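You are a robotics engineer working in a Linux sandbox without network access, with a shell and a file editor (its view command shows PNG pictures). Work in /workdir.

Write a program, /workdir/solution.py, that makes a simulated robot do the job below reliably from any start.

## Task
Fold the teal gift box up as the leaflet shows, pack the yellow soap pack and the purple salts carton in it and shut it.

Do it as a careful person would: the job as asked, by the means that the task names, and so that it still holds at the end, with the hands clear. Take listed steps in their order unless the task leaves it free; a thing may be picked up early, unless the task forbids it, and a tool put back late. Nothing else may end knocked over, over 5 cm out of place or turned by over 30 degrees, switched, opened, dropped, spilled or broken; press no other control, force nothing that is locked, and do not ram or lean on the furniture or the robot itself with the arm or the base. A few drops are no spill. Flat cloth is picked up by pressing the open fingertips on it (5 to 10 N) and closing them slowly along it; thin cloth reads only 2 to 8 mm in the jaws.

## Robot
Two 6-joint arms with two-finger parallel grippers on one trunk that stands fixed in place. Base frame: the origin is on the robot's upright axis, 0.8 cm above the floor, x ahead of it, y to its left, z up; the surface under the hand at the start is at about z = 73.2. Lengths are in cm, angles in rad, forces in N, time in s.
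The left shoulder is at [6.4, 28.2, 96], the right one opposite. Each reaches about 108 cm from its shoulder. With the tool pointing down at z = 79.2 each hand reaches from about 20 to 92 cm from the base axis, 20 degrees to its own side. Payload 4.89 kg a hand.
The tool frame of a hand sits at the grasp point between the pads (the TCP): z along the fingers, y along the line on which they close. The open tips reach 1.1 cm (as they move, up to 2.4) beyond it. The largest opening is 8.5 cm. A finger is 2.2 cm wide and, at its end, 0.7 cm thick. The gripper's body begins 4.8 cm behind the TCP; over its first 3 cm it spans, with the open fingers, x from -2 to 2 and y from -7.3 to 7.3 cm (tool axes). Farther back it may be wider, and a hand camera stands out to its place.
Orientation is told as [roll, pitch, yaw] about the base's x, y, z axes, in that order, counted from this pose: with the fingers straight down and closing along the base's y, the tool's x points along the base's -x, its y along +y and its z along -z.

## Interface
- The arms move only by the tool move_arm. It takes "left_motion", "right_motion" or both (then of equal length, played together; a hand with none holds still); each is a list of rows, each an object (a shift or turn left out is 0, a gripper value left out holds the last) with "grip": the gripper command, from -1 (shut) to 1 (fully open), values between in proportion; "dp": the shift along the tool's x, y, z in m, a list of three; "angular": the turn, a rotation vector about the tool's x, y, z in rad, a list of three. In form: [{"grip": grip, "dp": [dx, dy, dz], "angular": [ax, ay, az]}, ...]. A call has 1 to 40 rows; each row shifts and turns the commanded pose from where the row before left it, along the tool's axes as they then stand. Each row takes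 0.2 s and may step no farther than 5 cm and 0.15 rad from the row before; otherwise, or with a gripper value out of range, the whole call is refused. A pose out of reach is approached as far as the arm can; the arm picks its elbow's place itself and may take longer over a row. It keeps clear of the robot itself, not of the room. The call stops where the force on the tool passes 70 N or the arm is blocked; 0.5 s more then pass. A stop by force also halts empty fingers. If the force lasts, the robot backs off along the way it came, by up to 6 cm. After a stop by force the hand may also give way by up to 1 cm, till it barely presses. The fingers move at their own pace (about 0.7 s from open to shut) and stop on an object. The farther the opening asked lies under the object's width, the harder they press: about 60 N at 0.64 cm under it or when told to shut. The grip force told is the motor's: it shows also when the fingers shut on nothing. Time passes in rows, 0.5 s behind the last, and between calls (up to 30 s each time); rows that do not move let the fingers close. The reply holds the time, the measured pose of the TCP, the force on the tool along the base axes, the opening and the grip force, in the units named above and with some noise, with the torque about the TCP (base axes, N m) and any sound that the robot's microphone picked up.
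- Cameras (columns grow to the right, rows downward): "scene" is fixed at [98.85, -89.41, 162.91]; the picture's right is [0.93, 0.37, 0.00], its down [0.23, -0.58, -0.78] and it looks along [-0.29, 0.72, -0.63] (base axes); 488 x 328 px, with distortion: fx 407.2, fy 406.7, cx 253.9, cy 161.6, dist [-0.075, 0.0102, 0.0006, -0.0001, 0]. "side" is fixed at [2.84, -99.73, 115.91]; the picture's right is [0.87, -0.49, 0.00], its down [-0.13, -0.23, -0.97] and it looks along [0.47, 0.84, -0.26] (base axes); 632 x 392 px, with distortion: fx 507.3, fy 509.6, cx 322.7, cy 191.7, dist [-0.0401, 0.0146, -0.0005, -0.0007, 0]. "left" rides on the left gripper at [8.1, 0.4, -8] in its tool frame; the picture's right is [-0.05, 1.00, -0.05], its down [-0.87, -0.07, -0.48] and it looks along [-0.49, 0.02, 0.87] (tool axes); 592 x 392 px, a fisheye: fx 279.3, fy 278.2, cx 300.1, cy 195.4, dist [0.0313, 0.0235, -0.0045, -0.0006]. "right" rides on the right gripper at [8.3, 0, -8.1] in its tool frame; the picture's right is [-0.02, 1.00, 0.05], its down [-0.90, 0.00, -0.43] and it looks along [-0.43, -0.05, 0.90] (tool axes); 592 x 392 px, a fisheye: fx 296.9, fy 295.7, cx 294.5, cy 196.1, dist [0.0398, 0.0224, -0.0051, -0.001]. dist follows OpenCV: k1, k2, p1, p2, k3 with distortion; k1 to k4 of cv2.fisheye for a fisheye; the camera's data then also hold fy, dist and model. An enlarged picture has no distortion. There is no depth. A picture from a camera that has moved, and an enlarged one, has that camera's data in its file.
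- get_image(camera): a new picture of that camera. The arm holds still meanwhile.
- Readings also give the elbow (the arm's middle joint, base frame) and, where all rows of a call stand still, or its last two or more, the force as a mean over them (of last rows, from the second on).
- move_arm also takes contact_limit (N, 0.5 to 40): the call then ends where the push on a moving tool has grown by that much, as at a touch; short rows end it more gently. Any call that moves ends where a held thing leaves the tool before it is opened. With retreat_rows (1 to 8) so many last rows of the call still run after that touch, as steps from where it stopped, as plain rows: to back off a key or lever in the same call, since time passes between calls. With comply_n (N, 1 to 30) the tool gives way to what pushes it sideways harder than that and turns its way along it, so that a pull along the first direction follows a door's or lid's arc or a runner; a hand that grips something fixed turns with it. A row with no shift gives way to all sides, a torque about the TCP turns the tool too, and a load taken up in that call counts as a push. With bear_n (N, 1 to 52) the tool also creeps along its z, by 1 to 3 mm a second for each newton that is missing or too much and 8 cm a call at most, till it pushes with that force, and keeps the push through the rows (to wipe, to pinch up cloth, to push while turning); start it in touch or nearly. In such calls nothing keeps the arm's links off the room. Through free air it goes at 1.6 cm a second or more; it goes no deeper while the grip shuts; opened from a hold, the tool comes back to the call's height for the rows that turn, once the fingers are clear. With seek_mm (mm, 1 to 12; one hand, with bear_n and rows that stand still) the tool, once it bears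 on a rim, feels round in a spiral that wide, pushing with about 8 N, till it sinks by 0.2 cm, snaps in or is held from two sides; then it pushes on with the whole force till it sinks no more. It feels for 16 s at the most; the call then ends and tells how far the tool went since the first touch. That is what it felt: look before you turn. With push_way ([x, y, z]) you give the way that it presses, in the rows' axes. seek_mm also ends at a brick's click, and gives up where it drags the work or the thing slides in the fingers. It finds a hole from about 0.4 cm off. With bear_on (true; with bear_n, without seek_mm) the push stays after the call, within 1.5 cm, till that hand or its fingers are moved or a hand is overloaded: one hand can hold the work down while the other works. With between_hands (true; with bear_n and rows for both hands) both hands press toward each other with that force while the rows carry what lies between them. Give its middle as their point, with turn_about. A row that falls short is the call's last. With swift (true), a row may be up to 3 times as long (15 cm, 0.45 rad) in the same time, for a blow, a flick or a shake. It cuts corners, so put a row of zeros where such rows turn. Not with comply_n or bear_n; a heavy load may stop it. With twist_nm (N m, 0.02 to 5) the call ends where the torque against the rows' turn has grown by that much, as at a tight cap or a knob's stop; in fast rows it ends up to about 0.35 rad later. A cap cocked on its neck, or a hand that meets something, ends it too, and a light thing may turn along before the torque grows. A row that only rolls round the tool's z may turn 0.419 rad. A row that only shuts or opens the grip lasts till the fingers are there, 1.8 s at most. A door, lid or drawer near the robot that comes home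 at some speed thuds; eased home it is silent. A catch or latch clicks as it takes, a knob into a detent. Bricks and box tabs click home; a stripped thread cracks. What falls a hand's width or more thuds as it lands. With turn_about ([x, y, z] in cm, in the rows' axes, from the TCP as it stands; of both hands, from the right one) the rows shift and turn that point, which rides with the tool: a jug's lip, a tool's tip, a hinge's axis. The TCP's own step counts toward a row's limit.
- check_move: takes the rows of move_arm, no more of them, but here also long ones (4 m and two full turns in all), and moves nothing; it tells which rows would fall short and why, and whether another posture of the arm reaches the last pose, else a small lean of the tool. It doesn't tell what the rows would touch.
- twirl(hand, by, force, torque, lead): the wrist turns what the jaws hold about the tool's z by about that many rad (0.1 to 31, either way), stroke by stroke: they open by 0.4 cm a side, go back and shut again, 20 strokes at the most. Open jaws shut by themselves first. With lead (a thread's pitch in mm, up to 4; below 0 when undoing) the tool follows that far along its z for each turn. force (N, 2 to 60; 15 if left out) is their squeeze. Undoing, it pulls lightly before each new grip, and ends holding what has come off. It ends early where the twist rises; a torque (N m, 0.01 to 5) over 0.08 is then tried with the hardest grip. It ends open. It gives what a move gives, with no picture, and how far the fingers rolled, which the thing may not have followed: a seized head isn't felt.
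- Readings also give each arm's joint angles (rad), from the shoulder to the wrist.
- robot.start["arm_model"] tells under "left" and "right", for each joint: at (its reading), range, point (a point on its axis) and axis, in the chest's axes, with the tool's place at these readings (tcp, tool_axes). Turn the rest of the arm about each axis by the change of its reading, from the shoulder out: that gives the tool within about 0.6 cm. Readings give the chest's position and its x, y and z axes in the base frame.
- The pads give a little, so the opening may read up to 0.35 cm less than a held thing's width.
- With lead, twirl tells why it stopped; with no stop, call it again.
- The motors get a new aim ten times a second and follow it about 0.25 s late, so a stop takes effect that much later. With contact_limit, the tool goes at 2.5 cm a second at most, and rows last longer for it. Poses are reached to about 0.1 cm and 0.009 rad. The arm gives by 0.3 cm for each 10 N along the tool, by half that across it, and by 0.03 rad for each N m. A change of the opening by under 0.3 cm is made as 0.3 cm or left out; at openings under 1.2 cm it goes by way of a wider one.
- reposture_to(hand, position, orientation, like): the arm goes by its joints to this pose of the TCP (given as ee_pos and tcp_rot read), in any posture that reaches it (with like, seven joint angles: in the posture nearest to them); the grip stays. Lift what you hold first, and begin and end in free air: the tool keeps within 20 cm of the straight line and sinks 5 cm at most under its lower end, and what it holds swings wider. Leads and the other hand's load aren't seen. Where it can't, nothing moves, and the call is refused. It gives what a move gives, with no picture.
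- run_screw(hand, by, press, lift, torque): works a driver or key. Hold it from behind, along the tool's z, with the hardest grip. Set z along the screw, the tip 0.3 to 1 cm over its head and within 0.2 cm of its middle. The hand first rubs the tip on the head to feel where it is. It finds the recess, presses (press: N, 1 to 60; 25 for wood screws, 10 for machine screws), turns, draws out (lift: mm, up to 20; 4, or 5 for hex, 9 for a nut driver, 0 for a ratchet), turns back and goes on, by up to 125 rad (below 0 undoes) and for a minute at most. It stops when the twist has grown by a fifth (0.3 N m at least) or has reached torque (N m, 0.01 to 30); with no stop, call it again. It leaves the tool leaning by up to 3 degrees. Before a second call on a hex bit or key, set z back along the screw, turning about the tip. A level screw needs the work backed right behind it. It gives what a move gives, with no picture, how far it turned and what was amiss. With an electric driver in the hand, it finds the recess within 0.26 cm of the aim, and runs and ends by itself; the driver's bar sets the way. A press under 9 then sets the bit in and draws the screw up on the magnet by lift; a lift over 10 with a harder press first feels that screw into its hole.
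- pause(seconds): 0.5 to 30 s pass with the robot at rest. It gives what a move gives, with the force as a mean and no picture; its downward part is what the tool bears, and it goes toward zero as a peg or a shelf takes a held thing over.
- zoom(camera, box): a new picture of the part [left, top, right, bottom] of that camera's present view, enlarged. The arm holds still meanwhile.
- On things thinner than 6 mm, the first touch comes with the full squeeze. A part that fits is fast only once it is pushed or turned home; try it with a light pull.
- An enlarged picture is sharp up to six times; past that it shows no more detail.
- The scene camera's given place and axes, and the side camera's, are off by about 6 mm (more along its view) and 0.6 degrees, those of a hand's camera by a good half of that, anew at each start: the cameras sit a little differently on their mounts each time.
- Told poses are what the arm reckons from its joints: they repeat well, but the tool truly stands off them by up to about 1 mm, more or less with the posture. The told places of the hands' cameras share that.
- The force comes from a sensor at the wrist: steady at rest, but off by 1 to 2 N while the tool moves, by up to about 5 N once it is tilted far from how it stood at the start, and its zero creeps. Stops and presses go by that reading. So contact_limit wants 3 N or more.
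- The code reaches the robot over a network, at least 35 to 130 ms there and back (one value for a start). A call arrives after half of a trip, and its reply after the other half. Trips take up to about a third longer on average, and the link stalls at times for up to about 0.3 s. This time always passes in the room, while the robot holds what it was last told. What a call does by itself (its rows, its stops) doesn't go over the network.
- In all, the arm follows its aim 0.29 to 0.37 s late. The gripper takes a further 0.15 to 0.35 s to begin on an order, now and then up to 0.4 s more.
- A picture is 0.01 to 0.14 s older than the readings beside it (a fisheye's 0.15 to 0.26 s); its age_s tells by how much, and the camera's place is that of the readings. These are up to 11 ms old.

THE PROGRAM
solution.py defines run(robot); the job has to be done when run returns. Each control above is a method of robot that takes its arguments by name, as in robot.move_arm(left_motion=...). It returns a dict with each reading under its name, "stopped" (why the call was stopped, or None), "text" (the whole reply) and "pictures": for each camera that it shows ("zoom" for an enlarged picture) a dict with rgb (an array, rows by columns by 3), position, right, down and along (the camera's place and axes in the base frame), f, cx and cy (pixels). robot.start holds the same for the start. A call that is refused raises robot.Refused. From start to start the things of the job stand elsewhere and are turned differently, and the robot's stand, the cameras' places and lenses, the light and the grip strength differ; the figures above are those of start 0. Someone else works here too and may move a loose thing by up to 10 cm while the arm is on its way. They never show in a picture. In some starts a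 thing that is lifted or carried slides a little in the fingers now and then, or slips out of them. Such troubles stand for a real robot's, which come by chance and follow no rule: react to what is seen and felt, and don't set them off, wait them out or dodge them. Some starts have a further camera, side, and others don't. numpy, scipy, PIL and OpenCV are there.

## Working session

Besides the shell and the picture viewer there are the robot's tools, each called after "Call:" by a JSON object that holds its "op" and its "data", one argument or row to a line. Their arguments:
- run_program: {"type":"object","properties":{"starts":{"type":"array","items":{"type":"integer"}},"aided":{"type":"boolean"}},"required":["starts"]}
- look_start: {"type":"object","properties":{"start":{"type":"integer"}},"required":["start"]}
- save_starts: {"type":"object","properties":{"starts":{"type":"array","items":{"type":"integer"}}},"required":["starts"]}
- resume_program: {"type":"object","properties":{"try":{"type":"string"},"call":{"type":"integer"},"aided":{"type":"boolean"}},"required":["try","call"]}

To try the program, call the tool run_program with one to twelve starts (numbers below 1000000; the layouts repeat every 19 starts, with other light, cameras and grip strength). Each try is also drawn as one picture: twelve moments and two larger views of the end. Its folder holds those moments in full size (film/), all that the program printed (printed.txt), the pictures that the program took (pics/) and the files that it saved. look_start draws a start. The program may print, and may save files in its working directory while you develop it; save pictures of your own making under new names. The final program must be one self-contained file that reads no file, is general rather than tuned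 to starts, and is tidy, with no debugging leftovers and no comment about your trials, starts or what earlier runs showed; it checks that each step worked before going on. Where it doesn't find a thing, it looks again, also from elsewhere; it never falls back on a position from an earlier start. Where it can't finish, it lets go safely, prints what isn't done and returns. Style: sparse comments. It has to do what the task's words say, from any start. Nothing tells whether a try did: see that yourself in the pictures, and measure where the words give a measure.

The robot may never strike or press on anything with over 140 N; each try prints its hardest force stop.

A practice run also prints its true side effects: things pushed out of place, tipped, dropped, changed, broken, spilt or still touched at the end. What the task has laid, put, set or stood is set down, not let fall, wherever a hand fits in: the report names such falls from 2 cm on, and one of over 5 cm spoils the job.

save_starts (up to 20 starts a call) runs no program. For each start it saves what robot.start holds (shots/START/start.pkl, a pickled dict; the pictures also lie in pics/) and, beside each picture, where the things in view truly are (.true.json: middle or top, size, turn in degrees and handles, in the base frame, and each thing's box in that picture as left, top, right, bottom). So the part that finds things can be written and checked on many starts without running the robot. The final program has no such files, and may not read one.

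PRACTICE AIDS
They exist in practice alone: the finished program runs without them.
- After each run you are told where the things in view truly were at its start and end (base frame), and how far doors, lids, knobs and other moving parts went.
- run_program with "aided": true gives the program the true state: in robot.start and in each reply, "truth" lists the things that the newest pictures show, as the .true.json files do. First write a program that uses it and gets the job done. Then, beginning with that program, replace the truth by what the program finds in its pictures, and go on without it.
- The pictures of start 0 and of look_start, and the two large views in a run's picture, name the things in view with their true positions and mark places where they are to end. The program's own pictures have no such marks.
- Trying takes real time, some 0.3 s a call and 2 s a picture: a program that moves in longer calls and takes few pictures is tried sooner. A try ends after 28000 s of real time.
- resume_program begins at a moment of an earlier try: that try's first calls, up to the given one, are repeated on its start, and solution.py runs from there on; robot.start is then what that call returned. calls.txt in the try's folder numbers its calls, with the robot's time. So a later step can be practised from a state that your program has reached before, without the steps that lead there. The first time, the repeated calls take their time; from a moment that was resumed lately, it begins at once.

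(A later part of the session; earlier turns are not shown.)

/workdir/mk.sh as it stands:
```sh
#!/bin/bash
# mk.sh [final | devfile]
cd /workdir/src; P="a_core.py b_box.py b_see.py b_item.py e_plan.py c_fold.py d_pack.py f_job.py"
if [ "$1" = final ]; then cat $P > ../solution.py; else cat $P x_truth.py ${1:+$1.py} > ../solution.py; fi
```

```bash
cd /workdir && cat src/d_pack.py src/f_job.py src/x_truth.py
```

```text
class Packer:
    """Takes the packs up and sets them down, on the table or side by side in the box."""

    def __init__(self, folder, eyes):
        self.hands, self.arms, self.box, self.eyes = folder, folder.arms, folder.box, eyes

    @staticmethod
    def grip_pose(top, camera, pack, depth=PACK_HEIGHT - 0.35):
        """Jaws across a pack whose top is at `top`, their tips `depth` under it."""
        return top + UP * (tip_reach(pack.size[1]) - depth), tool(camera)

    def squeeze(self, hand, pack):
        """Closes by small steps, so that the pack is held no harder than it needs."""
        for opening in pack.size[1] - vec(-0.16, 0.15, 0.46, 0.77):
            self.arms.move(hand, [self.arms.aim[hand]] * 2, opening)
            if self.arms.reply[hand + '_grip_force'] > 10:
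                if self.arms.opening(hand) < pack.size[1] + 0.5:
                    return
                break
        raise Failed('the %s is not squarely in the jaws' % pack.name)

    def pick(self, hand, pack):
        """Looks at the pack from close above and grips it. Returns it as seen there."""
        for _ in range(3):
            aim = self.grip_pose(pack.top, 180 + wrap(pack.yaw, 180), pack)
            self.hands.travel({hand: aim}, {hand: MAX_OPENING}, height=9)
            seen = find_packs(self.eyes.take(hand), pack.top[2]).get(pack.name)
            if seen is None:
                break
            moved, turned = np.linalg.norm(seen.top - pack.top), wrap(seen.yaw - pack.yaw, 180)
            if moved < 2.5 and abs(turned) < 15:
                p, rot = self.grip_pose(seen.top, 180 + wrap(pack.yaw, 180) + turned, seen)
                self.hands.stroke(hand, [self.hands.above((p, rot), 8), (p + UP * 2.5, rot)], seen.size[1] + 2.2, step=2)
                if not self.arms.move(hand, [(p, rot)], step=0.5, contact_limit=8):
                    raise Failed('the fingers met something beside the %s' % pack.name)
                self.squeeze(hand, seen)
                return seen
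            pack = seen
        raise Failed('the %s is not where it was' % pack.name)

    def carry(self, hand, path):
        self.hands.stroke(hand, path, step=2.5, loaded=True)
        if self.arms.reply[hand + '_grip_force'] < 3:
            raise Failed('a pack slipped out of the %s hand' % hand)

    def set_down(self, hand, pack, pose):
        p, rot = pose
        self.carry(hand, [(p + UP * 1.0, rot, 1.2)])
        self.arms.move(hand, [(p - UP * 0.15, rot)], step=0.35, contact_limit=6)
        self.arms.set_opening(hand, pack.size[1] + 0.7)

    def set_aside(self, hand, pack, place):
        pack = self.pick(hand, pack)
        pack.top[:2], pack.yaw = place[:2], 0
        p, rot = self.grip_pose(pack.top, 180, pack)
        self.carry(hand, [self.arms.shifted(hand, UP * 1.2) + (0.6,), (p + UP * 1.2, rot)])
        self.set_down(hand, pack, (p, rot))
        self.hands.stroke(hand, [self.hands.raised(hand, 10)], MAX_OPENING, step=2)

    def in_box(self, pack, v, foot, *depth):
        return self.grip_pose(self.box.to_base(vec(0, v, foot + PACK_HEIGHT)), bearing(-self.box.axes[:, 0]), pack, *depth)

    def lift_in(self, hand, pack, v, foot):
        pose = self.in_box(pack, v, foot)
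        self.eyes.take(hand)
        self.carry(hand, [self.hands.raised(hand, 7.2) + (1.5,), self.hands.above(pose, 7.2)])
        self.eyes.take(hand)
        self.set_down(hand, pack, pose)

    def push_forward(self, pack):
        """Slides a pack on the box's floor to the front wall, to make room behind it."""
        def pusher(v, z):
            return hands.at(vec(np.clip(u, -2, 2), v, z), tool(270), vec(PAD_HALF, 0, tip_reach(4)))

        hands, u = self.hands, self.box.to_box(pack.top)[0]
        behind, end = min(self.box.to_box(pack.outline())[:, 1].max() + 0.7, 4.5), PACK_FRONT + pack.size[1]
        held = hands.hold_pose(hands.back, 0, LID_START + 5)
        hands.travel({hands.front: pusher(behind, 1.2), hands.back: held}, {hands.front: 4, hands.back: 0})
        hands.hold(hands.back, held, 10)
        hands.stroke(hands.front, [pusher(behind, 3.2) + (2,), pusher(behind, 1.2), pusher(end, 1.2) + (0.6,), pusher(end, 1.2),
                                   pusher(end + 0.5, 1.2), pusher(end + 0.5, 8) + (3,)])

    def pack_first(self, hand, pack):
        self.lift_in(hand, self.pick(hand, pack), -0.2, CARD)
        self.hands.stroke(hand, [self.hands.raised(hand, 8)], step=2)

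    def pack_second(self, hand, pack, first):
        """There is no room for a finger between the packs, so this one is taken anew by its very top."""
        pack, stacked = self.pick(hand, pack), CARD + PACK_HEIGHT
        self.lift_in(hand, pack, -1.2, stacked)
        self.hands.stroke(hand, [self.in_box(pack, -1.2, stacked, 0.55)])
        self.squeeze(hand, pack)
        v = self.box.to_box(first.outline())[:, 1].max() + 0.3 + pack.size[1] / 2
        self.carry(hand, [self.in_box(pack, -1.2, stacked + 0.4, 0.55), self.in_box(pack, v, stacked + 0.4, 0.55) + (1,)])
        self.hands.stroke(hand, [self.in_box(pack, v, CARD + 0.6, 0.55)], step=0.4)
        self.arms.set_opening(hand, pack.size[1] + 0.4)
        self.hands.stroke(hand, [self.hands.raised(hand, 8)], step=2)


ATTEMPTS = 5
FRONT_STATES = ((0, 0, 0), (5, 10, 15), (50, 20, 35), (50, 60, 60), (70, 80, 70))


class Job:
    def __init__(self, robot):
        self.arms = Arms(robot)
        self.eyes = Eyes(self.arms)
        self.box = Box((0, 0, 73.5), 0)
        self.hands = Folder(self.arms, self.box)
        self.packer = self.table = None
        self.packs, self.views, self.loose = {}, [], []

    def persist(self, what, act, check):
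        """Repeats a step till its check passes."""
        for attempt in range(ATTEMPTS):
            try:
                act(attempt)
            except Failed as trouble:
                print('%s: %s' % (what, trouble))
                self.let_go()
            if check():
                return
        raise Failed('could not ' + what)

    def let_go(self):
        """Sets down a pack that is still held, opens the jaws and raises both hands."""
        arms = self.arms
        for hand in HANDS:
            if arms.opening(hand) > 4 and arms.reply[hand + '_grip_force'] > 5:
                arms.shift(hand, UP * (self.box.origin[2] + TIP - arms.aim[hand][0][2]), step=0.5, contact_limit=4)
            if arms.opening(hand) > 0.15:
                arms.set_opening(hand, arms.opening(hand) + 1.2)
        for hand in HANDS:
            arms.move(hand, [self.hands.raised(hand, 12)], step=1.5)

    def look_from(self, x, y, apart, height, rot):
        poses = {hand: (vec(x, y + apart * side, self.box.origin[2] + height), rot(side)) for hand, side in OUTWARD.items()}
        self.hands.travel(poses, dict.fromkeys(HANDS, MAX_OPENING), height=14)
        return self.eyes.take(*HANDS)

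    def look_widely(self, x=52, apart=32):
        return self.look_from(x, 0, apart, 25, lambda side: tool(180, 10, 0))

    def find_blank(self, views):
        for x in (None, 46, 62):
            views = views if x is None else self.look_widely(x, 22) + self.eyes.take('scene')
            search_box(self.box, views)
            if fit_box(self.box, views) > 0.35:
                return
        raise Failed('the gift box was not found')

    def survey(self):
        """Finds the blank, the table and the packs, and learns how the hand cameras sit."""
        box, mounts = self.box, [self.eyes.mounts[hand] for hand in HANDS]
        views = self.eyes.first
        for _ in range(ATTEMPTS):
            self.find_blank(views)
            x, y = np.clip(box.middle[0] - 6, 44, 62), box.middle[1]
            views = views + self.look_widely(x) + self.look_from(x + 4, y, 16, 20, lambda side: tool(180 - 85 * side))
            self.feel_table()
            views += self.look_from(x, y, 18, 22, lambda side: tool(180 + 30 * side, 10, 30 * side))
            close = views[:2] + views[3:]
            if fit_box(box, close, mounts=mounts) > 0.85 and fit_box(box, close[-2:]) > 0.85:
                break
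            views = views[-2:] + self.eyes.take('scene')
        else:
            raise Failed('the pictures of the blank do not agree')
        box.yaw = wrap(box.yaw - 90) + 90
        box.mirror = 1 if box.yaw < 90 else -1
        self.hands = Folder(self.arms, box)
        self.packer = Packer(self.hands, self.eyes)
        self.packs = find_packs(views, box.origin[2] + PACK_HEIGHT)
        for name in SIZES.keys() - self.packs.keys():
            self.seek_pack(name)
        self.table = Table(bare_table(box, self.packs.values(), views))

    def feel_table(self):
        hand = 'left' if self.box.origin[1] > self.box.middle[1] else 'right'
        p, rot = self.box.origin + UP * (TIP + 2.5), self.arms.aim[hand][1]
        self.hands.travel({hand: (p, rot)})
        self.hands.stroke(hand, [(p, rot)], step=2)
        if self.arms.shift(hand, -UP * 5, step=0.4, contact_limit=5):
            raise Failed('the table was not felt')
        self.arms.wait(0.5)
        self.arms.aim[hand] = self.arms.pose(hand)
        self.box.origin[2] = self.arms.aim[hand][0][2] - TIP - CARD + 0.04

    def seek_pack(self, name):
        for x, apart in ((52, 32), (62, 42), (44, 44), (62, 18)):
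            found = find_packs(self.look_widely(x, apart) + self.eyes.take('scene'), self.box.origin[2] + PACK_HEIGHT)
            if name in found:
                self.packs[name] = found[name]
                return
        raise Failed('the %s was not found' % name)

    def measure(self, views):
        box = self.box
        ears = [crease for crease in self.loose if crease[0] == 'ear']
        walls = [crease for crease in self.loose if crease not in ears]
        fit_box(box, views)
        for crease in walls:
            search_folds(box, views, [crease], range(0, 111, 10))
        fit_box(box, views, walls)
        for ear in ears:
            if box.angles['side', ear[1]] > 60:
                search_ear(box, views, ear)
        return fit_box(box, views, walls)

    def inspect(self):
        """Looks at the box from above and brings its place and its creases up to date."""
        for attempt in range(3):
            if abs(wrap(self.box.yaw, 180)) < 20:
                self.hands.travel({hand: self.hands.viewing_pose(hand, 18 + 3 * attempt) for hand in HANDS}, height=12)
                self.views = self.eyes.take(*HANDS)
            else:
                x, y = self.box.origin[:2]
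                self.views = self.look_from(min(x, 68), y, 15, 22, lambda side: tool(180, 10, 0))
            if self.measure(self.views) > 0.6:
                return
            search_box(self.box, self.look_widely(apart=20))
        raise Failed('the box does not look as it should')

    def approach(self, goals, openings=None):
        """Brings the hands over their places and makes sure that the box is still there."""
        self.hands.travel(goals, openings)
        view, = self.eyes.take(next(iter(goals)))
        card = np.vstack([0.7 * face + 0.3 * face.mean(0) for face in self.box.faces(view.eye)])
        outside = lookup(view.outside, view.project(card))
        if (outside > 8).sum() > 0.1 * (outside != 0).sum():
            raise Failed('the box is not where it was')

    @staticmethod
    def hand_for(pack):
        return 'left' if pack.top[1] > 0 else 'right'

    def make_room(self, route):
        """Sets the packs aside where they lie in the way of the blank or the fingers."""
        swept = self.table.swept(route)
        for name, other in ((SOAP, SALTS), (SALTS, SOAP)):
            def clear():
                return lookup(swept, cells(along_outline(self.packs[name].outline()))).min() > 1

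            def act(attempt):
                pack = self.packs[name]
                self.stand_by(OTHER[self.hand_for(pack)], pack.top)
                self.packer.set_aside(self.hand_for(pack), pack, self.table.waiting_place(pack, self.packs[other], swept))

            def check():
                self.seek_pack(name)
                return clear()

            if not clear():
                self.persist('set the %s aside' % name, act, check)

    def stand_by(self, hand, work):
        """Keeps an idle hand well to its own side of the work."""
        p, rot = self.arms.aim[hand]
        if (p[1] - work[1]) * OUTWARD[hand] < 27:
            self.hands.travel({hand: (vec(50, work[1] + 30 * OUTWARD[hand], self.box.origin[2] + 20), tool(180))}, height=12)

    def fold_panel(self, crease, worker, hold_at, wanted, slack, to, dwell=7, offset=0.0):
        """Lifts a flat panel by its edge and bends it over so far that it springs back to the wanted angle."""
        hands, angles, (_, hinge, out, outline) = self.hands, self.box.angles, PANELS[crease]
        length = np.max((outline - hinge[:2]) @ heading(out)[:2])
        self.loose.append(crease)

        def act(attempt):
            nonlocal to
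            now, holder = angles[crease], OTHER[worker]
            if now > 0.6 * wanted:
                to = min(to + 1.6 * (wanted - now), 186)
            held = hands.hold_pose(holder, *hold_at)
            self.approach({worker: hands.edge_pose(hinge, out, length), holder: held})
            hands.hold(holder, held)
            if now < 14:
                hands.lift_edge(worker, hinge, out, length, 11 + attempt)
            hands.bend(worker, hinge + vec(0, offset, 0), out, length, now, to, dwell)
            angles[crease] = wanted

        def check():
            self.inspect()
            return angles[crease] > wanted - slack

        self.persist('fold a %s up' % (crease if crease == 'flap' else crease[0]), act, check)

    def fold_side(self, su, worker, hold_u):
        self.loose += [('ear', su, 1), ('ear', su, -1)]
        self.fold_panel(('side', su), worker, (hold_u, 0), 93, 6, 167)

    def bring_round(self, hand, goal, yaw):
        """Turns the blank across the robot, so that each hand has one end of it."""
        box = self.box

        def act(attempt):
            camera = 90 if (box.axes[0, 1] < 0) else 270
            route = self.table.route(box, goal, box.yaw + wrap(yaw - box.yaw))
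            self.stand_by(OTHER[hand], min([box.origin, goal], key=lambda p: p[1] * OUTWARD[hand]))
            self.approach({hand: self.hands.side_grip(camera)}, {hand: 4})
            self.hands.drag(hand, camera, route)

        def there():
            return np.linalg.norm((box.middle - goal)[:2]) < 2.5 and abs(wrap(box.yaw - yaw)) < 6

        def check():
            self.inspect()
            return there()

        if not there():
            self.persist('turn the blank', act, check)

    def fold_sides(self):
        yaw = 90 - 90 * self.box.mirror
        goal = self.table.work_place(yaw)
        self.make_room(self.table.route(self.box, goal, yaw))
        worker = 'right' if self.box.yaw > yaw else 'left'
        self.fold_side(-1, worker, 4)
        self.bring_round(worker, goal, yaw)
        self.fold_side(1, self.hands.back, -2.6)

    def fold_ears(self):
        hands, angles = self.hands, self.box.angles
        to = {('ear', su, sv): 150 for sv in (1, -1) for su in (-1, 1)}

        def act(attempt):
            for sv in (1, -1):
                worker, holder = (hands.back, hands.front)[::sv]
                ears = [ear for ear in to if ear[2] == sv and angles[ear] < 84]
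                for ear in ears:
                    if ear == ears[0]:
                        held = hands.hold_pose(holder, 0, -sv * 3)
                        self.approach({worker: hands.ear_start(*ear[1:]), holder: held})
                        hands.hold(holder, held)
                    else:
                        hands.travel({worker: hands.ear_start(*ear[1:])})
                    if angles[ear] > 55:
                        to[ear] = min(to[ear] + 1.5 * (89 - angles[ear]), 168)
                    hands.bend_ear(worker, *ear[1:], to[ear])
                    angles[ear] = 88

        def check():
            self.inspect()
            return min(angles[ear] for ear in to) >= 82

        self.persist('fold the ears in', act, check)

    def fold_front(self):
        hands, angles = self.hands, self.box.angles
        hinge, length = vec(0, -LID_START, 0), TOP_STRIP + INNER
        self.loose = [crease for crease in self.loose if crease[0] != 'ear' or crease[2] > 0]

        def act(attempt):
            held = hands.hold_pose(hands.back, 0, 3)
            self.approach({hands.front: hands.edge_pose(hinge, 270, length), hands.back: held})
            hands.hold(hands.back, held)
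            if angles['front'] < 25:
                hands.lift_edge(hands.front, hinge, 270, length, 11 + attempt)
                hands.raise_front(hands.front)
            self.arms.clicked = False
            hands.roll_in(hands.front)
            hands.seat_tabs(hands.back)
            self.arms.set_opening(hands.front, 3)
            for hand in (hands.back, hands.front):
                hands.stroke(hand, [hands.raised(hand, 9)], step=3)

        def check():
            angles.update(front=90, strip=90, inner=90)
            self.inspect()
            search_folds(self.box, self.views, ['front', 'strip', 'inner'], FRONT_STATES)
            return angles['front'] > 80

        self.persist('lock the front wall', act, check)

    def fold_lid_edges(self):
        back = self.hands.back
        self.fold_panel(('wing', 1), back, (-4, LID_START + 8), 95, 6, 168, offset=2.5)
        self.fold_panel(('wing', -1), back, (2.6, LID_START + 8), 95, 6, 168, offset=2.5)
        self.fold_panel('flap', back, (0, LID_START + 3), 50, 12, 97, dwell=0.5)

    def packed(self, name):
        """Looks into the box for the pack, and over the table if it isn't there."""
        self.inspect()
        pack = find_packs(self.views, self.box.origin[2] + CARD + PACK_HEIGHT).get(name)
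        if pack and np.abs(self.box.to_box(pack.outline())[:, :2]).max() < HALF_V:
            self.packs[name] = pack
            return True
        self.seek_pack(name)
        return False

    def pack(self):
        def free_hand(name):
            hand = self.hand_for(self.packs[name])
            self.hands.travel({OTHER[hand]: self.hands.rest_pose(OTHER[hand])})
            return hand

        def at_front():
            return self.packed(SOAP) and self.box.to_box(self.packs[SOAP].outline())[:, 1].max() < 1.1

        self.persist('pack the soap', lambda _: self.packer.pack_first(free_hand(SOAP), self.packs[SOAP]), lambda: self.packed(SOAP))
        self.persist('make room for the salts', lambda _: self.packer.push_forward(self.packs[SOAP]), at_front)
        self.persist('pack the salts', lambda _: self.packer.pack_second(free_hand(SALTS), self.packs[SALTS], self.packs[SOAP]),
                     lambda: self.packed(SALTS))

    def shut(self):
        hands, angles = self.hands, self.box.angles
        held = hands.hold_pose(hands.front, 0, -HALF_V + 0.15, z=WALL + CARD, lean=35)
        self.approach({hands.back: hands.rest_pose(hands.back), hands.front: held})
        hands.hold(hands.front, held, 10)
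        hands.lift_lid(hands.back)
        hands.swing_lid(hands.back)
        hands.tuck()
        angles.update(back=90, lid=90, flap=90)
        hands.travel({hand: hands.at(vec(-13, -14 if hand == hands.front else 14, 14), tool(180, 10)) for hand in HANDS},
                     dict.fromkeys(HANDS, MAX_OPENING), height=14)
        self.arms.wait(5)
        views = self.eyes.take(*HANDS)
        search_folds(self.box, views, ['lid'], range(0, 91, 10))
        fit_box(self.box, views, ['back', 'lid'])


def run(robot):
    job = Job(robot)
    steps = [('find the things', job.survey), ('fold the sides up', job.fold_sides), ('fold the ears in', job.fold_ears),
             ('lock the front wall', job.fold_front), ('fold the wings and the flap', job.fold_lid_edges),
             ('pack the soap and the salts', job.pack), ('shut the lid', job.shut)]
    for done, (_, step) in enumerate(steps):
        try:
            step()
        except (Failed, robot.Refused) as trouble:
            job.let_go()
            print('Stopped: %s. Not done: %s.' % (trouble, '; '.join(name for name, _ in steps[done:])))
            return
    print('The box is folded, packed and shut.')

# ---- development only ----
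SH={'left side':'Ls','right side':'Rs','left front ear':'Lfe','right front ear':'Rfe','left back ear':'Lbe','right back ear':'Rbe','front wall':'F','wall top':'T','inner wall':'I','back wall':'B','lid':'lid','left lid wing':'Lw','right lid wing':'Rw','lid flap':'fl'}
import sys,pickle,builtins,traceback
np.set_printoptions(precision=2,suppress=True,linewidth=200)
def true_name(c,m):
    if isinstance(c,str): return {'front':'front wall','strip':'wall top','inner':'inner wall','back':'back wall','lid':'lid','flap':'lid flap'}.get(c)
    s='right' if c[1]*m>0 else 'left'
    return {'side':s+' side','wing':s+' lid wing','ear':s+(' back ear' if c[-1]>0 else ' front ear')}.get(c[0])
class Spy:
    def __init__(s,robot):
        s.robot=robot; s.Refused=robot.Refused; s.start=robot.start; s.th={}; s.last={}; s.note(robot.start); s.local=type(robot).__name__=='Sim'; s.log=sys.stdout if s.local else open('log.txt','w'); s.n=0; s.quiet=False
    def note(s,r):
        for t in r.get('truth') or []: s.th[t['name'].replace('teal gift box ', '')] = t
    def say(s,*a): builtins.print(*a,file=s.log,flush=True)
    def ang(s,n): return s.th[n]['now'] if n in s.th else float('nan')
    def __getattr__(s,name):
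        def f(**kw):
            r=getattr(s.robot,name)(**kw); s.note(r); s.n+=1
            if name in('move_arm','pause') and not s.quiet:
                fr=sys._getframe(1); names=[]
                while fr: names.append(fr.f_code.co_name); fr=fr.f_back
                tag=[n for n in names if n not in('play','move','stroke','shift','wait','set_opening')][0]
                o=o0=f"{s.n} {tag} t={r['time_s']:.0f}"
                if 'teal gift box' in s.th:
                    b=s.th['teal gift box']; cur={v:round(s.th[k]['now']) for k,v in SH.items() if k in s.th}; cur['box']='%.1f,%.1f,%.0f'%(*b['centre'][:2],b['yaw'])+(' TILT%d'%b['tilt'] if b['tilt'] else '')
                    for k,v in (('yellow soap pack','soap'),('purple salts carton','salts')):
                        if k in s.th: cur[v]='%.1f,%.1f,%.1f,%.0f'%(*s.th[k]['centre'],s.th[k]['yaw'])+(' TILT%d'%s.th[k]['tilt'] if s.th[k].get('tilt') else '')
                    o+=''.join(f' {k}={v}' for k,v in cur.items() if s.last.get(k,0)!=v); s.last=cur
                for h in HANDS:
                    F=np.array(r.get(h+'_mean force',r[h+'_force']))
                    if np.linalg.norm(F)>3 and (h+'_motion' in kw or name=='pause'): o+=f' {h[0]}F=%.0f,%.0f,%.0f'%tuple(F)
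                    if h+'_motion' in kw and 0.05<r[h+'_grip_width']<8.3: o+=f" w={r[h+'_grip_width']}/{r[h+'_grip_force']:.0f}"
                ex=[l for l in r['text'].split('\n') if l and not l.startswith(('left_','right_','chest','time_s','left joints','right joints'))]
                o+=(' !! '+' | '.join(ex)[:200] if ex else '')+(' STOP' if r['stopped'] else '')+(s.robot.report()[7:].rstrip() if s.local else '')
                if o!=o0 or tag not in('travel','take'): s.say(o)
            return r
        return f
def snapshot(job):
    b=job.box; return dict(origin=b.origin.copy(),yaw=b.yaw,mirror=b.mirror,angles=dict(b.angles),loose=list(job.loose),mounts={k:v.copy() for k,v in job.eyes.mounts.items()},packs={k:(p.top,p.yaw,p.size) for k,p in job.packs.items()})
_run=run
def run(robot):
    global print
    spy=Spy(robot); rec=[]
    def print(*a): spy.say('PRINT',*a); spy.local or builtins.print(*a)
    def state(job,tag,before=None):
        b=job.box; t=spy.th.get('teal gift box',{'centre':[0,0],'yaw':0})
        spy.say(f'  == {tag} n={spy.n} err',b.origin[:2]-t['centre'][:2],'%.1f'%wrap(b.yaw-t['yaw']),*[f'{SH[true_name(c,b.mirror)]}={a:.0f}/{spy.ang(true_name(c,b.mirror)):.0f}' for c,a in b.angles.items() if c in job.loose or (a and c in('front','back','lid'))])
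        rec.append(dict(n=spy.n,tag=tag,before=before,after=snapshot(job),truth=dict(spy.th))); spy.local or pickle.dump(rec,open('rec.pkl','wb'))
    def watch(name):
        f=getattr(Job,name)
        def g(job,*a):
            before=snapshot(job); r=f(job,*a); state(job,name+(' %.2f'%r if r is not None else ''),before); return r
        setattr(Job,name,g)
    for n in('survey','measure','shut','fold_front'): watch(n)
    if 'dev' in globals(): return dev(spy)
    _run(spy)
```

```bash
cd /workdir && ./mk.sh && cat src/b_item.py src/e_plan.py && cat ed.py vt.py
```

```text
SOAP, SALTS = 'soap pack', 'salts carton'
SIZES = {SOAP: vec(8.5, 5.4), SALTS: vec(10, 5)}
PACK_HEIGHT = 1.9
LABEL_SHARE = vec(0.8, 0.61)
SQUARE = np.array([(1, 1), (-1, 1), (-1, -1), (1, -1)], float)
SIDES = np.array([(s, t) if across else (t, s) for across in (0, 1) for s in (1, -1) for t in np.linspace(-0.75, 0.75, 13)])


def spread(points, place, yaw):
    """Points given along and across the heading `yaw`, as points of the base frame around `place`."""
    return place + points @ np.array([heading(yaw), heading(yaw + 90)])


class Pack:
    def __init__(self, name, top, yaw, size):
        self.name, self.top, self.yaw, self.size = name, top, yaw, size

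    def outline(self, margin=0.0):
        return spread(SQUARE * (self.size / 2 + margin), self.top, self.yaw)


def read_label(view, top, yaw):
    """Fits a white label in a coloured border near this pose. Returns how clear it is, and the pack."""
    def ring(values, share, gap):
        points = SIDES * share * SIZES[name] * values[3] / 2 + np.trunc(SIDES) * gap
        return view.project(spread(points, vec(*values[:2], top[2]), values[2]))

    def colours(pixels):
        return np.array([lookup(channel, pixels) for channel in channels])

    def steps(values, gap):
        edges = zip((LABEL_SHARE, 1), channels[:0:-1] if name == SOAP else channels[1:])
        return np.array([lookup(c, ring(values, share, -gap)) - lookup(c, ring(values, share, gap)) for share, c in edges])

    def misfit(values, gap):
        both = np.tanh(2 * steps(values, gap))
        return 9 * max(0, abs(values[3] - 1) - 0.12) - both.min(0).mean() - both.mean()

    channels, values, name = np.log(view.rgb.transpose(2, 0, 1)).copy(), vec(*top[:2], yaw, 1), SALTS
    red, green, blue = colours(np.vstack([ring(values, share, 0) for share in (0.7, 0.8, 0.9, 1)]))
    if np.mean((blue - green > 0.12) & (red - green > -0.2)) < 0.2:
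        name = SOAP
    for gap in (0.5, 0.2):
        simplex = np.vstack([values, values + gap * np.diag([1, 1, 12, -0.1])])
        values = minimize(misfit, values, (gap,), 'Nelder-Mead', options={'initial_simplex': simplex, 'xatol': 0.01}).x
    red, green, blue = np.median(colours(ring(values, LABEL_SHARE, 0.5)) - colours(ring(values, LABEL_SHARE, -0.4)), 1)
    fits = name == SALTS or (blue - green < -0.08 and -0.4 < green < 0.05 and abs(red - green - 0.06) < 0.14)
    sides = np.median(steps(values, 0.45).reshape(2, 4, -1), 2).clip(None, 0.6)
    return fits * np.sort(sides, None)[:3].mean(), Pack(name, vec(*values[:2], top[2]), values[2], SIZES[name] * values[3])


def find_packs(views, z):
    """The packs whose tops lie near the height z, each as the nearest camera that shows it well sees it."""
    def kernel(half, yaw):
        return filled((27, 27), [spread(SQUARE * half, 0, yaw)[:, 1::-1] / CELL + 13])

    found, yaws = {}, range(0, 180, 15)
    for view in views:
        chart = lookup(np.log(view.rgb.min(2)), view.project(GRID + UP * z)).astype(np.float32)
        chart = cv2.morphologyEx(chart, cv2.MORPH_CLOSE, disc(2))
        scores = np.array([cv2.erode(chart, kernel((2.2, 0.4), yaw))
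                           - cv2.dilate(chart, kernel((5.2, 2.9), yaw) - kernel((4.6, 2.3), yaw)) for yaw in yaws])
        best = cv2.GaussianBlur(scores.max(0), (0, 0), 0.7)
        for _ in range(4):
            row, column = np.unravel_index(best.argmax(), best.shape)
            if best[row, column] < 0.03:
                break
            cv2.circle(best, (int(column), int(row)), 7, 0, -1)
            contrast, pack = read_label(view, GRID[row, column] + UP * z, yaws[scores[:, row, column].argmax()])
            merit = contrast / np.linalg.norm(view.eye - pack.top)
            if contrast > 0.1 and merit > found.get(pack.name, (0,))[0]:
                found[pack.name] = merit, pack
    return {name: pack for name, (_, pack) in found.items()}


def bare_table(box, packs, views):
    """A map of where the table's top shows or only the job's own things lie on it."""
    own = filled(GRID.shape, [cells(face) for face in box.faces(box.origin + UP * 50)])
    around = cv2.dilate(own, disc(16)) > cv2.dilate(own, disc(4))
    bare = cv2.dilate(own, disc(1)) | filled(GRID.shape, [cells(pack.outline(1.5)) for pack in packs])
    for view in views:
        pixels = view.project(GRID + UP * box.origin[2]).astype(np.float32)
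        colour = np.log(cv2.GaussianBlur(cv2.remap(view.rgb, pixels, None, cv2.INTER_LINEAR), (0, 0), 1) + 1)
        sample = around & (lookup(view.vote, pixels) < -0.9)
        if sample.sum() > 200:
            red, green, blue = (colour - np.median(colour[sample], 0)).transpose(2, 0, 1)
            alike = (np.abs(red - green) < 0.06) & (np.abs(green - blue) < 0.12) & (np.abs(green + 0.08) < 0.4)
            bare |= cv2.morphologyEx(alike.astype(np.uint8), cv2.MORPH_OPEN, disc(1))
    bare = cv2.morphologyEx(cv2.morphologyEx(bare, cv2.MORPH_CLOSE, disc(3)), cv2.MORPH_OPEN, disc(10))
    regions = cv2.connectedComponents(bare)[1]
    bare = regions == np.bincount(regions[own > 0]).argmax()
    _, regions, stats, _ = cv2.connectedComponentsWithStats((~bare).astype(np.uint8))
    return bare | (stats[regions, cv2.CC_STAT_AREA] < 24)


FINGER_ROOM = along_outline(np.array([(-15, -20), (-9, -31), (9, -31), (15, -20), (15, 20), (8, 32), (-8, 32), (-15, 20)]), 1.5)
HAND_ROOM = along_outline(np.array([(-25, -17), (-8, -38), (8, -38), (25, -17), (25, 21), (8, 44), (-8, 44), (-25, 21)]), 1.5)
BLANK = along_outline(cv2.convexHull(np.vstack([p[3] for p in PANELS.values()]).astype(np.float32))[:, 0] - vec(0, MIDDLE_V), 1.5)
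ROBOT_FRONT = 21
SHOULDER = (6.4, 28.2)
WRIST_REACH = 87.5


class Table:
    """Chooses where on the table the box is folded, how it gets there and where the packs wait meanwhile."""

    def __init__(self, bare):
        unblocked = bare | ((np.cumsum(bare, 0) == 0) & (GRID[..., 0] > ROBOT_FRONT))
        self.support, self.room = (CELL * (depth_in(mask) - depth_in(~mask)) for mask in (bare, unblocked))

    @staticmethod
    def lack(chart, points, wanted):
        return max(0.0, wanted - lookup(chart, cells(points)).min())

    def work_place(self, yaw):
        def cost(middle):
            stretch = np.linalg.norm(middle + vec(22, 0, 0) - heading(yaw + 90) * (MIDDLE_V + SHOULDER[1]) - vec(SHOULDER[0], 0, 0))
            return (3 * self.lack(self.support, spread(FINGER_ROOM, middle, yaw), 2)
                    + self.lack(self.room, spread(HAND_ROOM, middle, yaw), 3) + 10 * max(0, stretch - WRIST_REACH)
                    + 0.1 * abs(middle[0] - 58) + 0.15 * abs(middle[1]))
        return min((vec(x, y, 0) for x in range(48, 70) for y in range(-10, 11)), key=cost)

    def route(self, box, goal, yaw):
        """Slides to a place with room to turn, turns there and slides on."""
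        def by_way_of(via):
            stops = np.array([[*box.middle[:2], box.yaw], [*via, box.yaw], [*via, yaw], [*goal[:2], yaw]])
            legs = [np.linspace(a, b, int(np.linalg.norm((b - a) / (1.5, 1.5, 4))) + 2)[1:] for a, b in zip(stops, stops[1:])]
            return [(vec(x, y, 0), a) for x, y, a in np.vstack(legs)]

        def cost(route):
            outlines = [spread(BLANK, *pose) for pose in route]
            return sum(0.5 + self.lack(self.room, points, 3) ** 2 + 0.1 * self.lack(self.support, points, 0) for points in outlines)
        return min((by_way_of(goal[:2] + (x, y)) for x in range(-10, 15, 2) for y in range(-12, 13, 3)), key=cost)

    @staticmethod
    def swept(route):
        """How far each place of the map is from where the blank and the fingers will be."""
        shapes = [spread(BLANK, *pose) for pose in route] + [spread(FINGER_ROOM, *route[-1])]
        shapes.append(spread(SQUARE * (17, 3) - (0, MIDDLE_V), *route[0]))
        return CELL * depth_in(filled(GRID.shape, [cells(shape) for shape in shapes]) == 0)

    def waiting_place(self, pack, other, swept):
        def distance(point):
            return np.linalg.norm((GRID - point)[..., :2], axis=-1)

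        room = np.minimum(self.room, distance(other.top) - 6)
        lack = np.maximum.reduce([7 - swept, 7 - self.support, 9.5 - room, 36 - GRID[..., 0], distance(0) - 85]).clip(0)
        cost = 20 * lack + distance(pack.top)
        return GRID[min(zip(*np.unravel_index(np.argsort(cost, None)[:1500:5], cost.shape)),
                        key=lambda cell: cost[cell] + 20 * self.lack(room, np.linspace(pack.top, GRID[cell], 20), 7))]
def sub(f,a,b,n=1):
    f='src/'+f+'.py'; s=open(f).read(); assert a in s,(f,a); open(f,'w').write(s.replace(a,b) if n==0 else s.replace(a,b,n))
def between(f,a,b,new):
    f='src/'+f+'.py'; s=open(f).read(); i=s.index(a); j=s.index(b,i+1) if b else len(s); open(f,'w').write(s[:i]+new+s[j:])
import pickle,json,glob,time,sys
import numpy as np
np.set_printoptions(precision=2,suppress=True,linewidth=200)
import os
PARTS=[p for p in('a_core','b_box','b_see','b_item','c_fold','d_pack','e_plan','f_job') if os.path.exists(f'/workdir/src/{p}.py')]
for f in PARTS: exec(compile(open(f'/workdir/src/{f}.py').read(),f'src/{f}.py','exec'))
from PIL import Image
def pic(f):
    c=json.load(open(f.replace('.png','.json')))
    for k in('position','right','down','along'): c[k]=np.array(c[k])
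    c['rgb']=np.array(Image.open(f).convert('RGB')); return c
def truth(n):
    th={}
    for f in glob.glob(f'shots/{n}/pics/*.true.json'):
        for t in json.load(open(f))['things']: th[t['name'].replace('teal gift box ','')]=t
    return th
def sheet(ims,cols,f='pics/m.png',scale=1):
    ims=[np.dstack([i]*3) if i.ndim==2 else i for i in ims]; H=max(i.shape[0] for i in ims); W=max(i.shape[1] for i in ims)
    ims=[np.pad(i.clip(0,255).astype(np.uint8),((0,H-i.shape[0]),(0,W-i.shape[1]),(0,0))) for i in ims]; ims+=[ims[0]*0]*(-len(ims)%cols)
    M=np.vstack([np.hstack(ims[i:i+cols]) for i in range(0,len(ims),cols)])
    Image.fromarray(cv2.resize(M,None,fx=scale,fy=scale,interpolation=cv2.INTER_AREA)).save(f)
def true_box(things):
    """least squares over all flat pivots"""
    P={'left lid wing':(-6.71,20.1),'right lid wing':(6.71,20.1),'lid':(0,12.98),'lid flap':(0,27.28),'back wall':(0,7.65),'front wall':(0,-7.65),'wall top':(0,-12.96),'inner wall':(0,-13.63),'left side':(-7.15,0),'right side':(7.15,0)}
    a,b=[],[]
    for t in things:
        n=t['name'].replace('teal gift box ','')
        if n in P and 'pivot' in t: a.append(P[n]); b.append(t['pivot'][:2])
        if n=='teal gift box': a.append((0,0)); b.append(t['centre'][:2])
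    a=np.array(a)@[1,1j]; b=np.array(b)@[1,1j]; r=np.sum((b-b.mean())*np.conj(a-a.mean())); r/=abs(r); o=b.mean()-r*a.mean()
    return vec(o.real,o.imag,np.degrees(np.angle(r)))
def call_pics(d):
    ns=[int(l.split()[0]) for l in open(d+'/calls.txt') if 'get_image' in l or 'zoom' in l]
    return dict(zip(ns,[f for f in sorted(glob.glob(d+'/pics/*.png')) if '/000_' not in f]))
def box_of(s):
    b=Box(s['origin'],s['yaw']); b.mirror=s['mirror']; b.angles=dict(s['angles']); return b
def views_of(d,r,k=2):
    P=call_pics(d); fs=[P[n] for n in sorted(P) if n<=r['n']][-k:]
    return [View(pic(f),r['after']['mounts'][f[:-4].split('_')[-1]]) for f in fs]
def overlay(v,b,rim=True):
    im=v.picture['rgb'].copy(); F=b.faces(v.eye); px=v.project(np.vstack(F))
    for p in px[v.rim_of(F)] if rim else px: cv2.circle(im,tuple(np.round(p).astype(int).tolist()),0,(255,0,0),-1)
    return im
```

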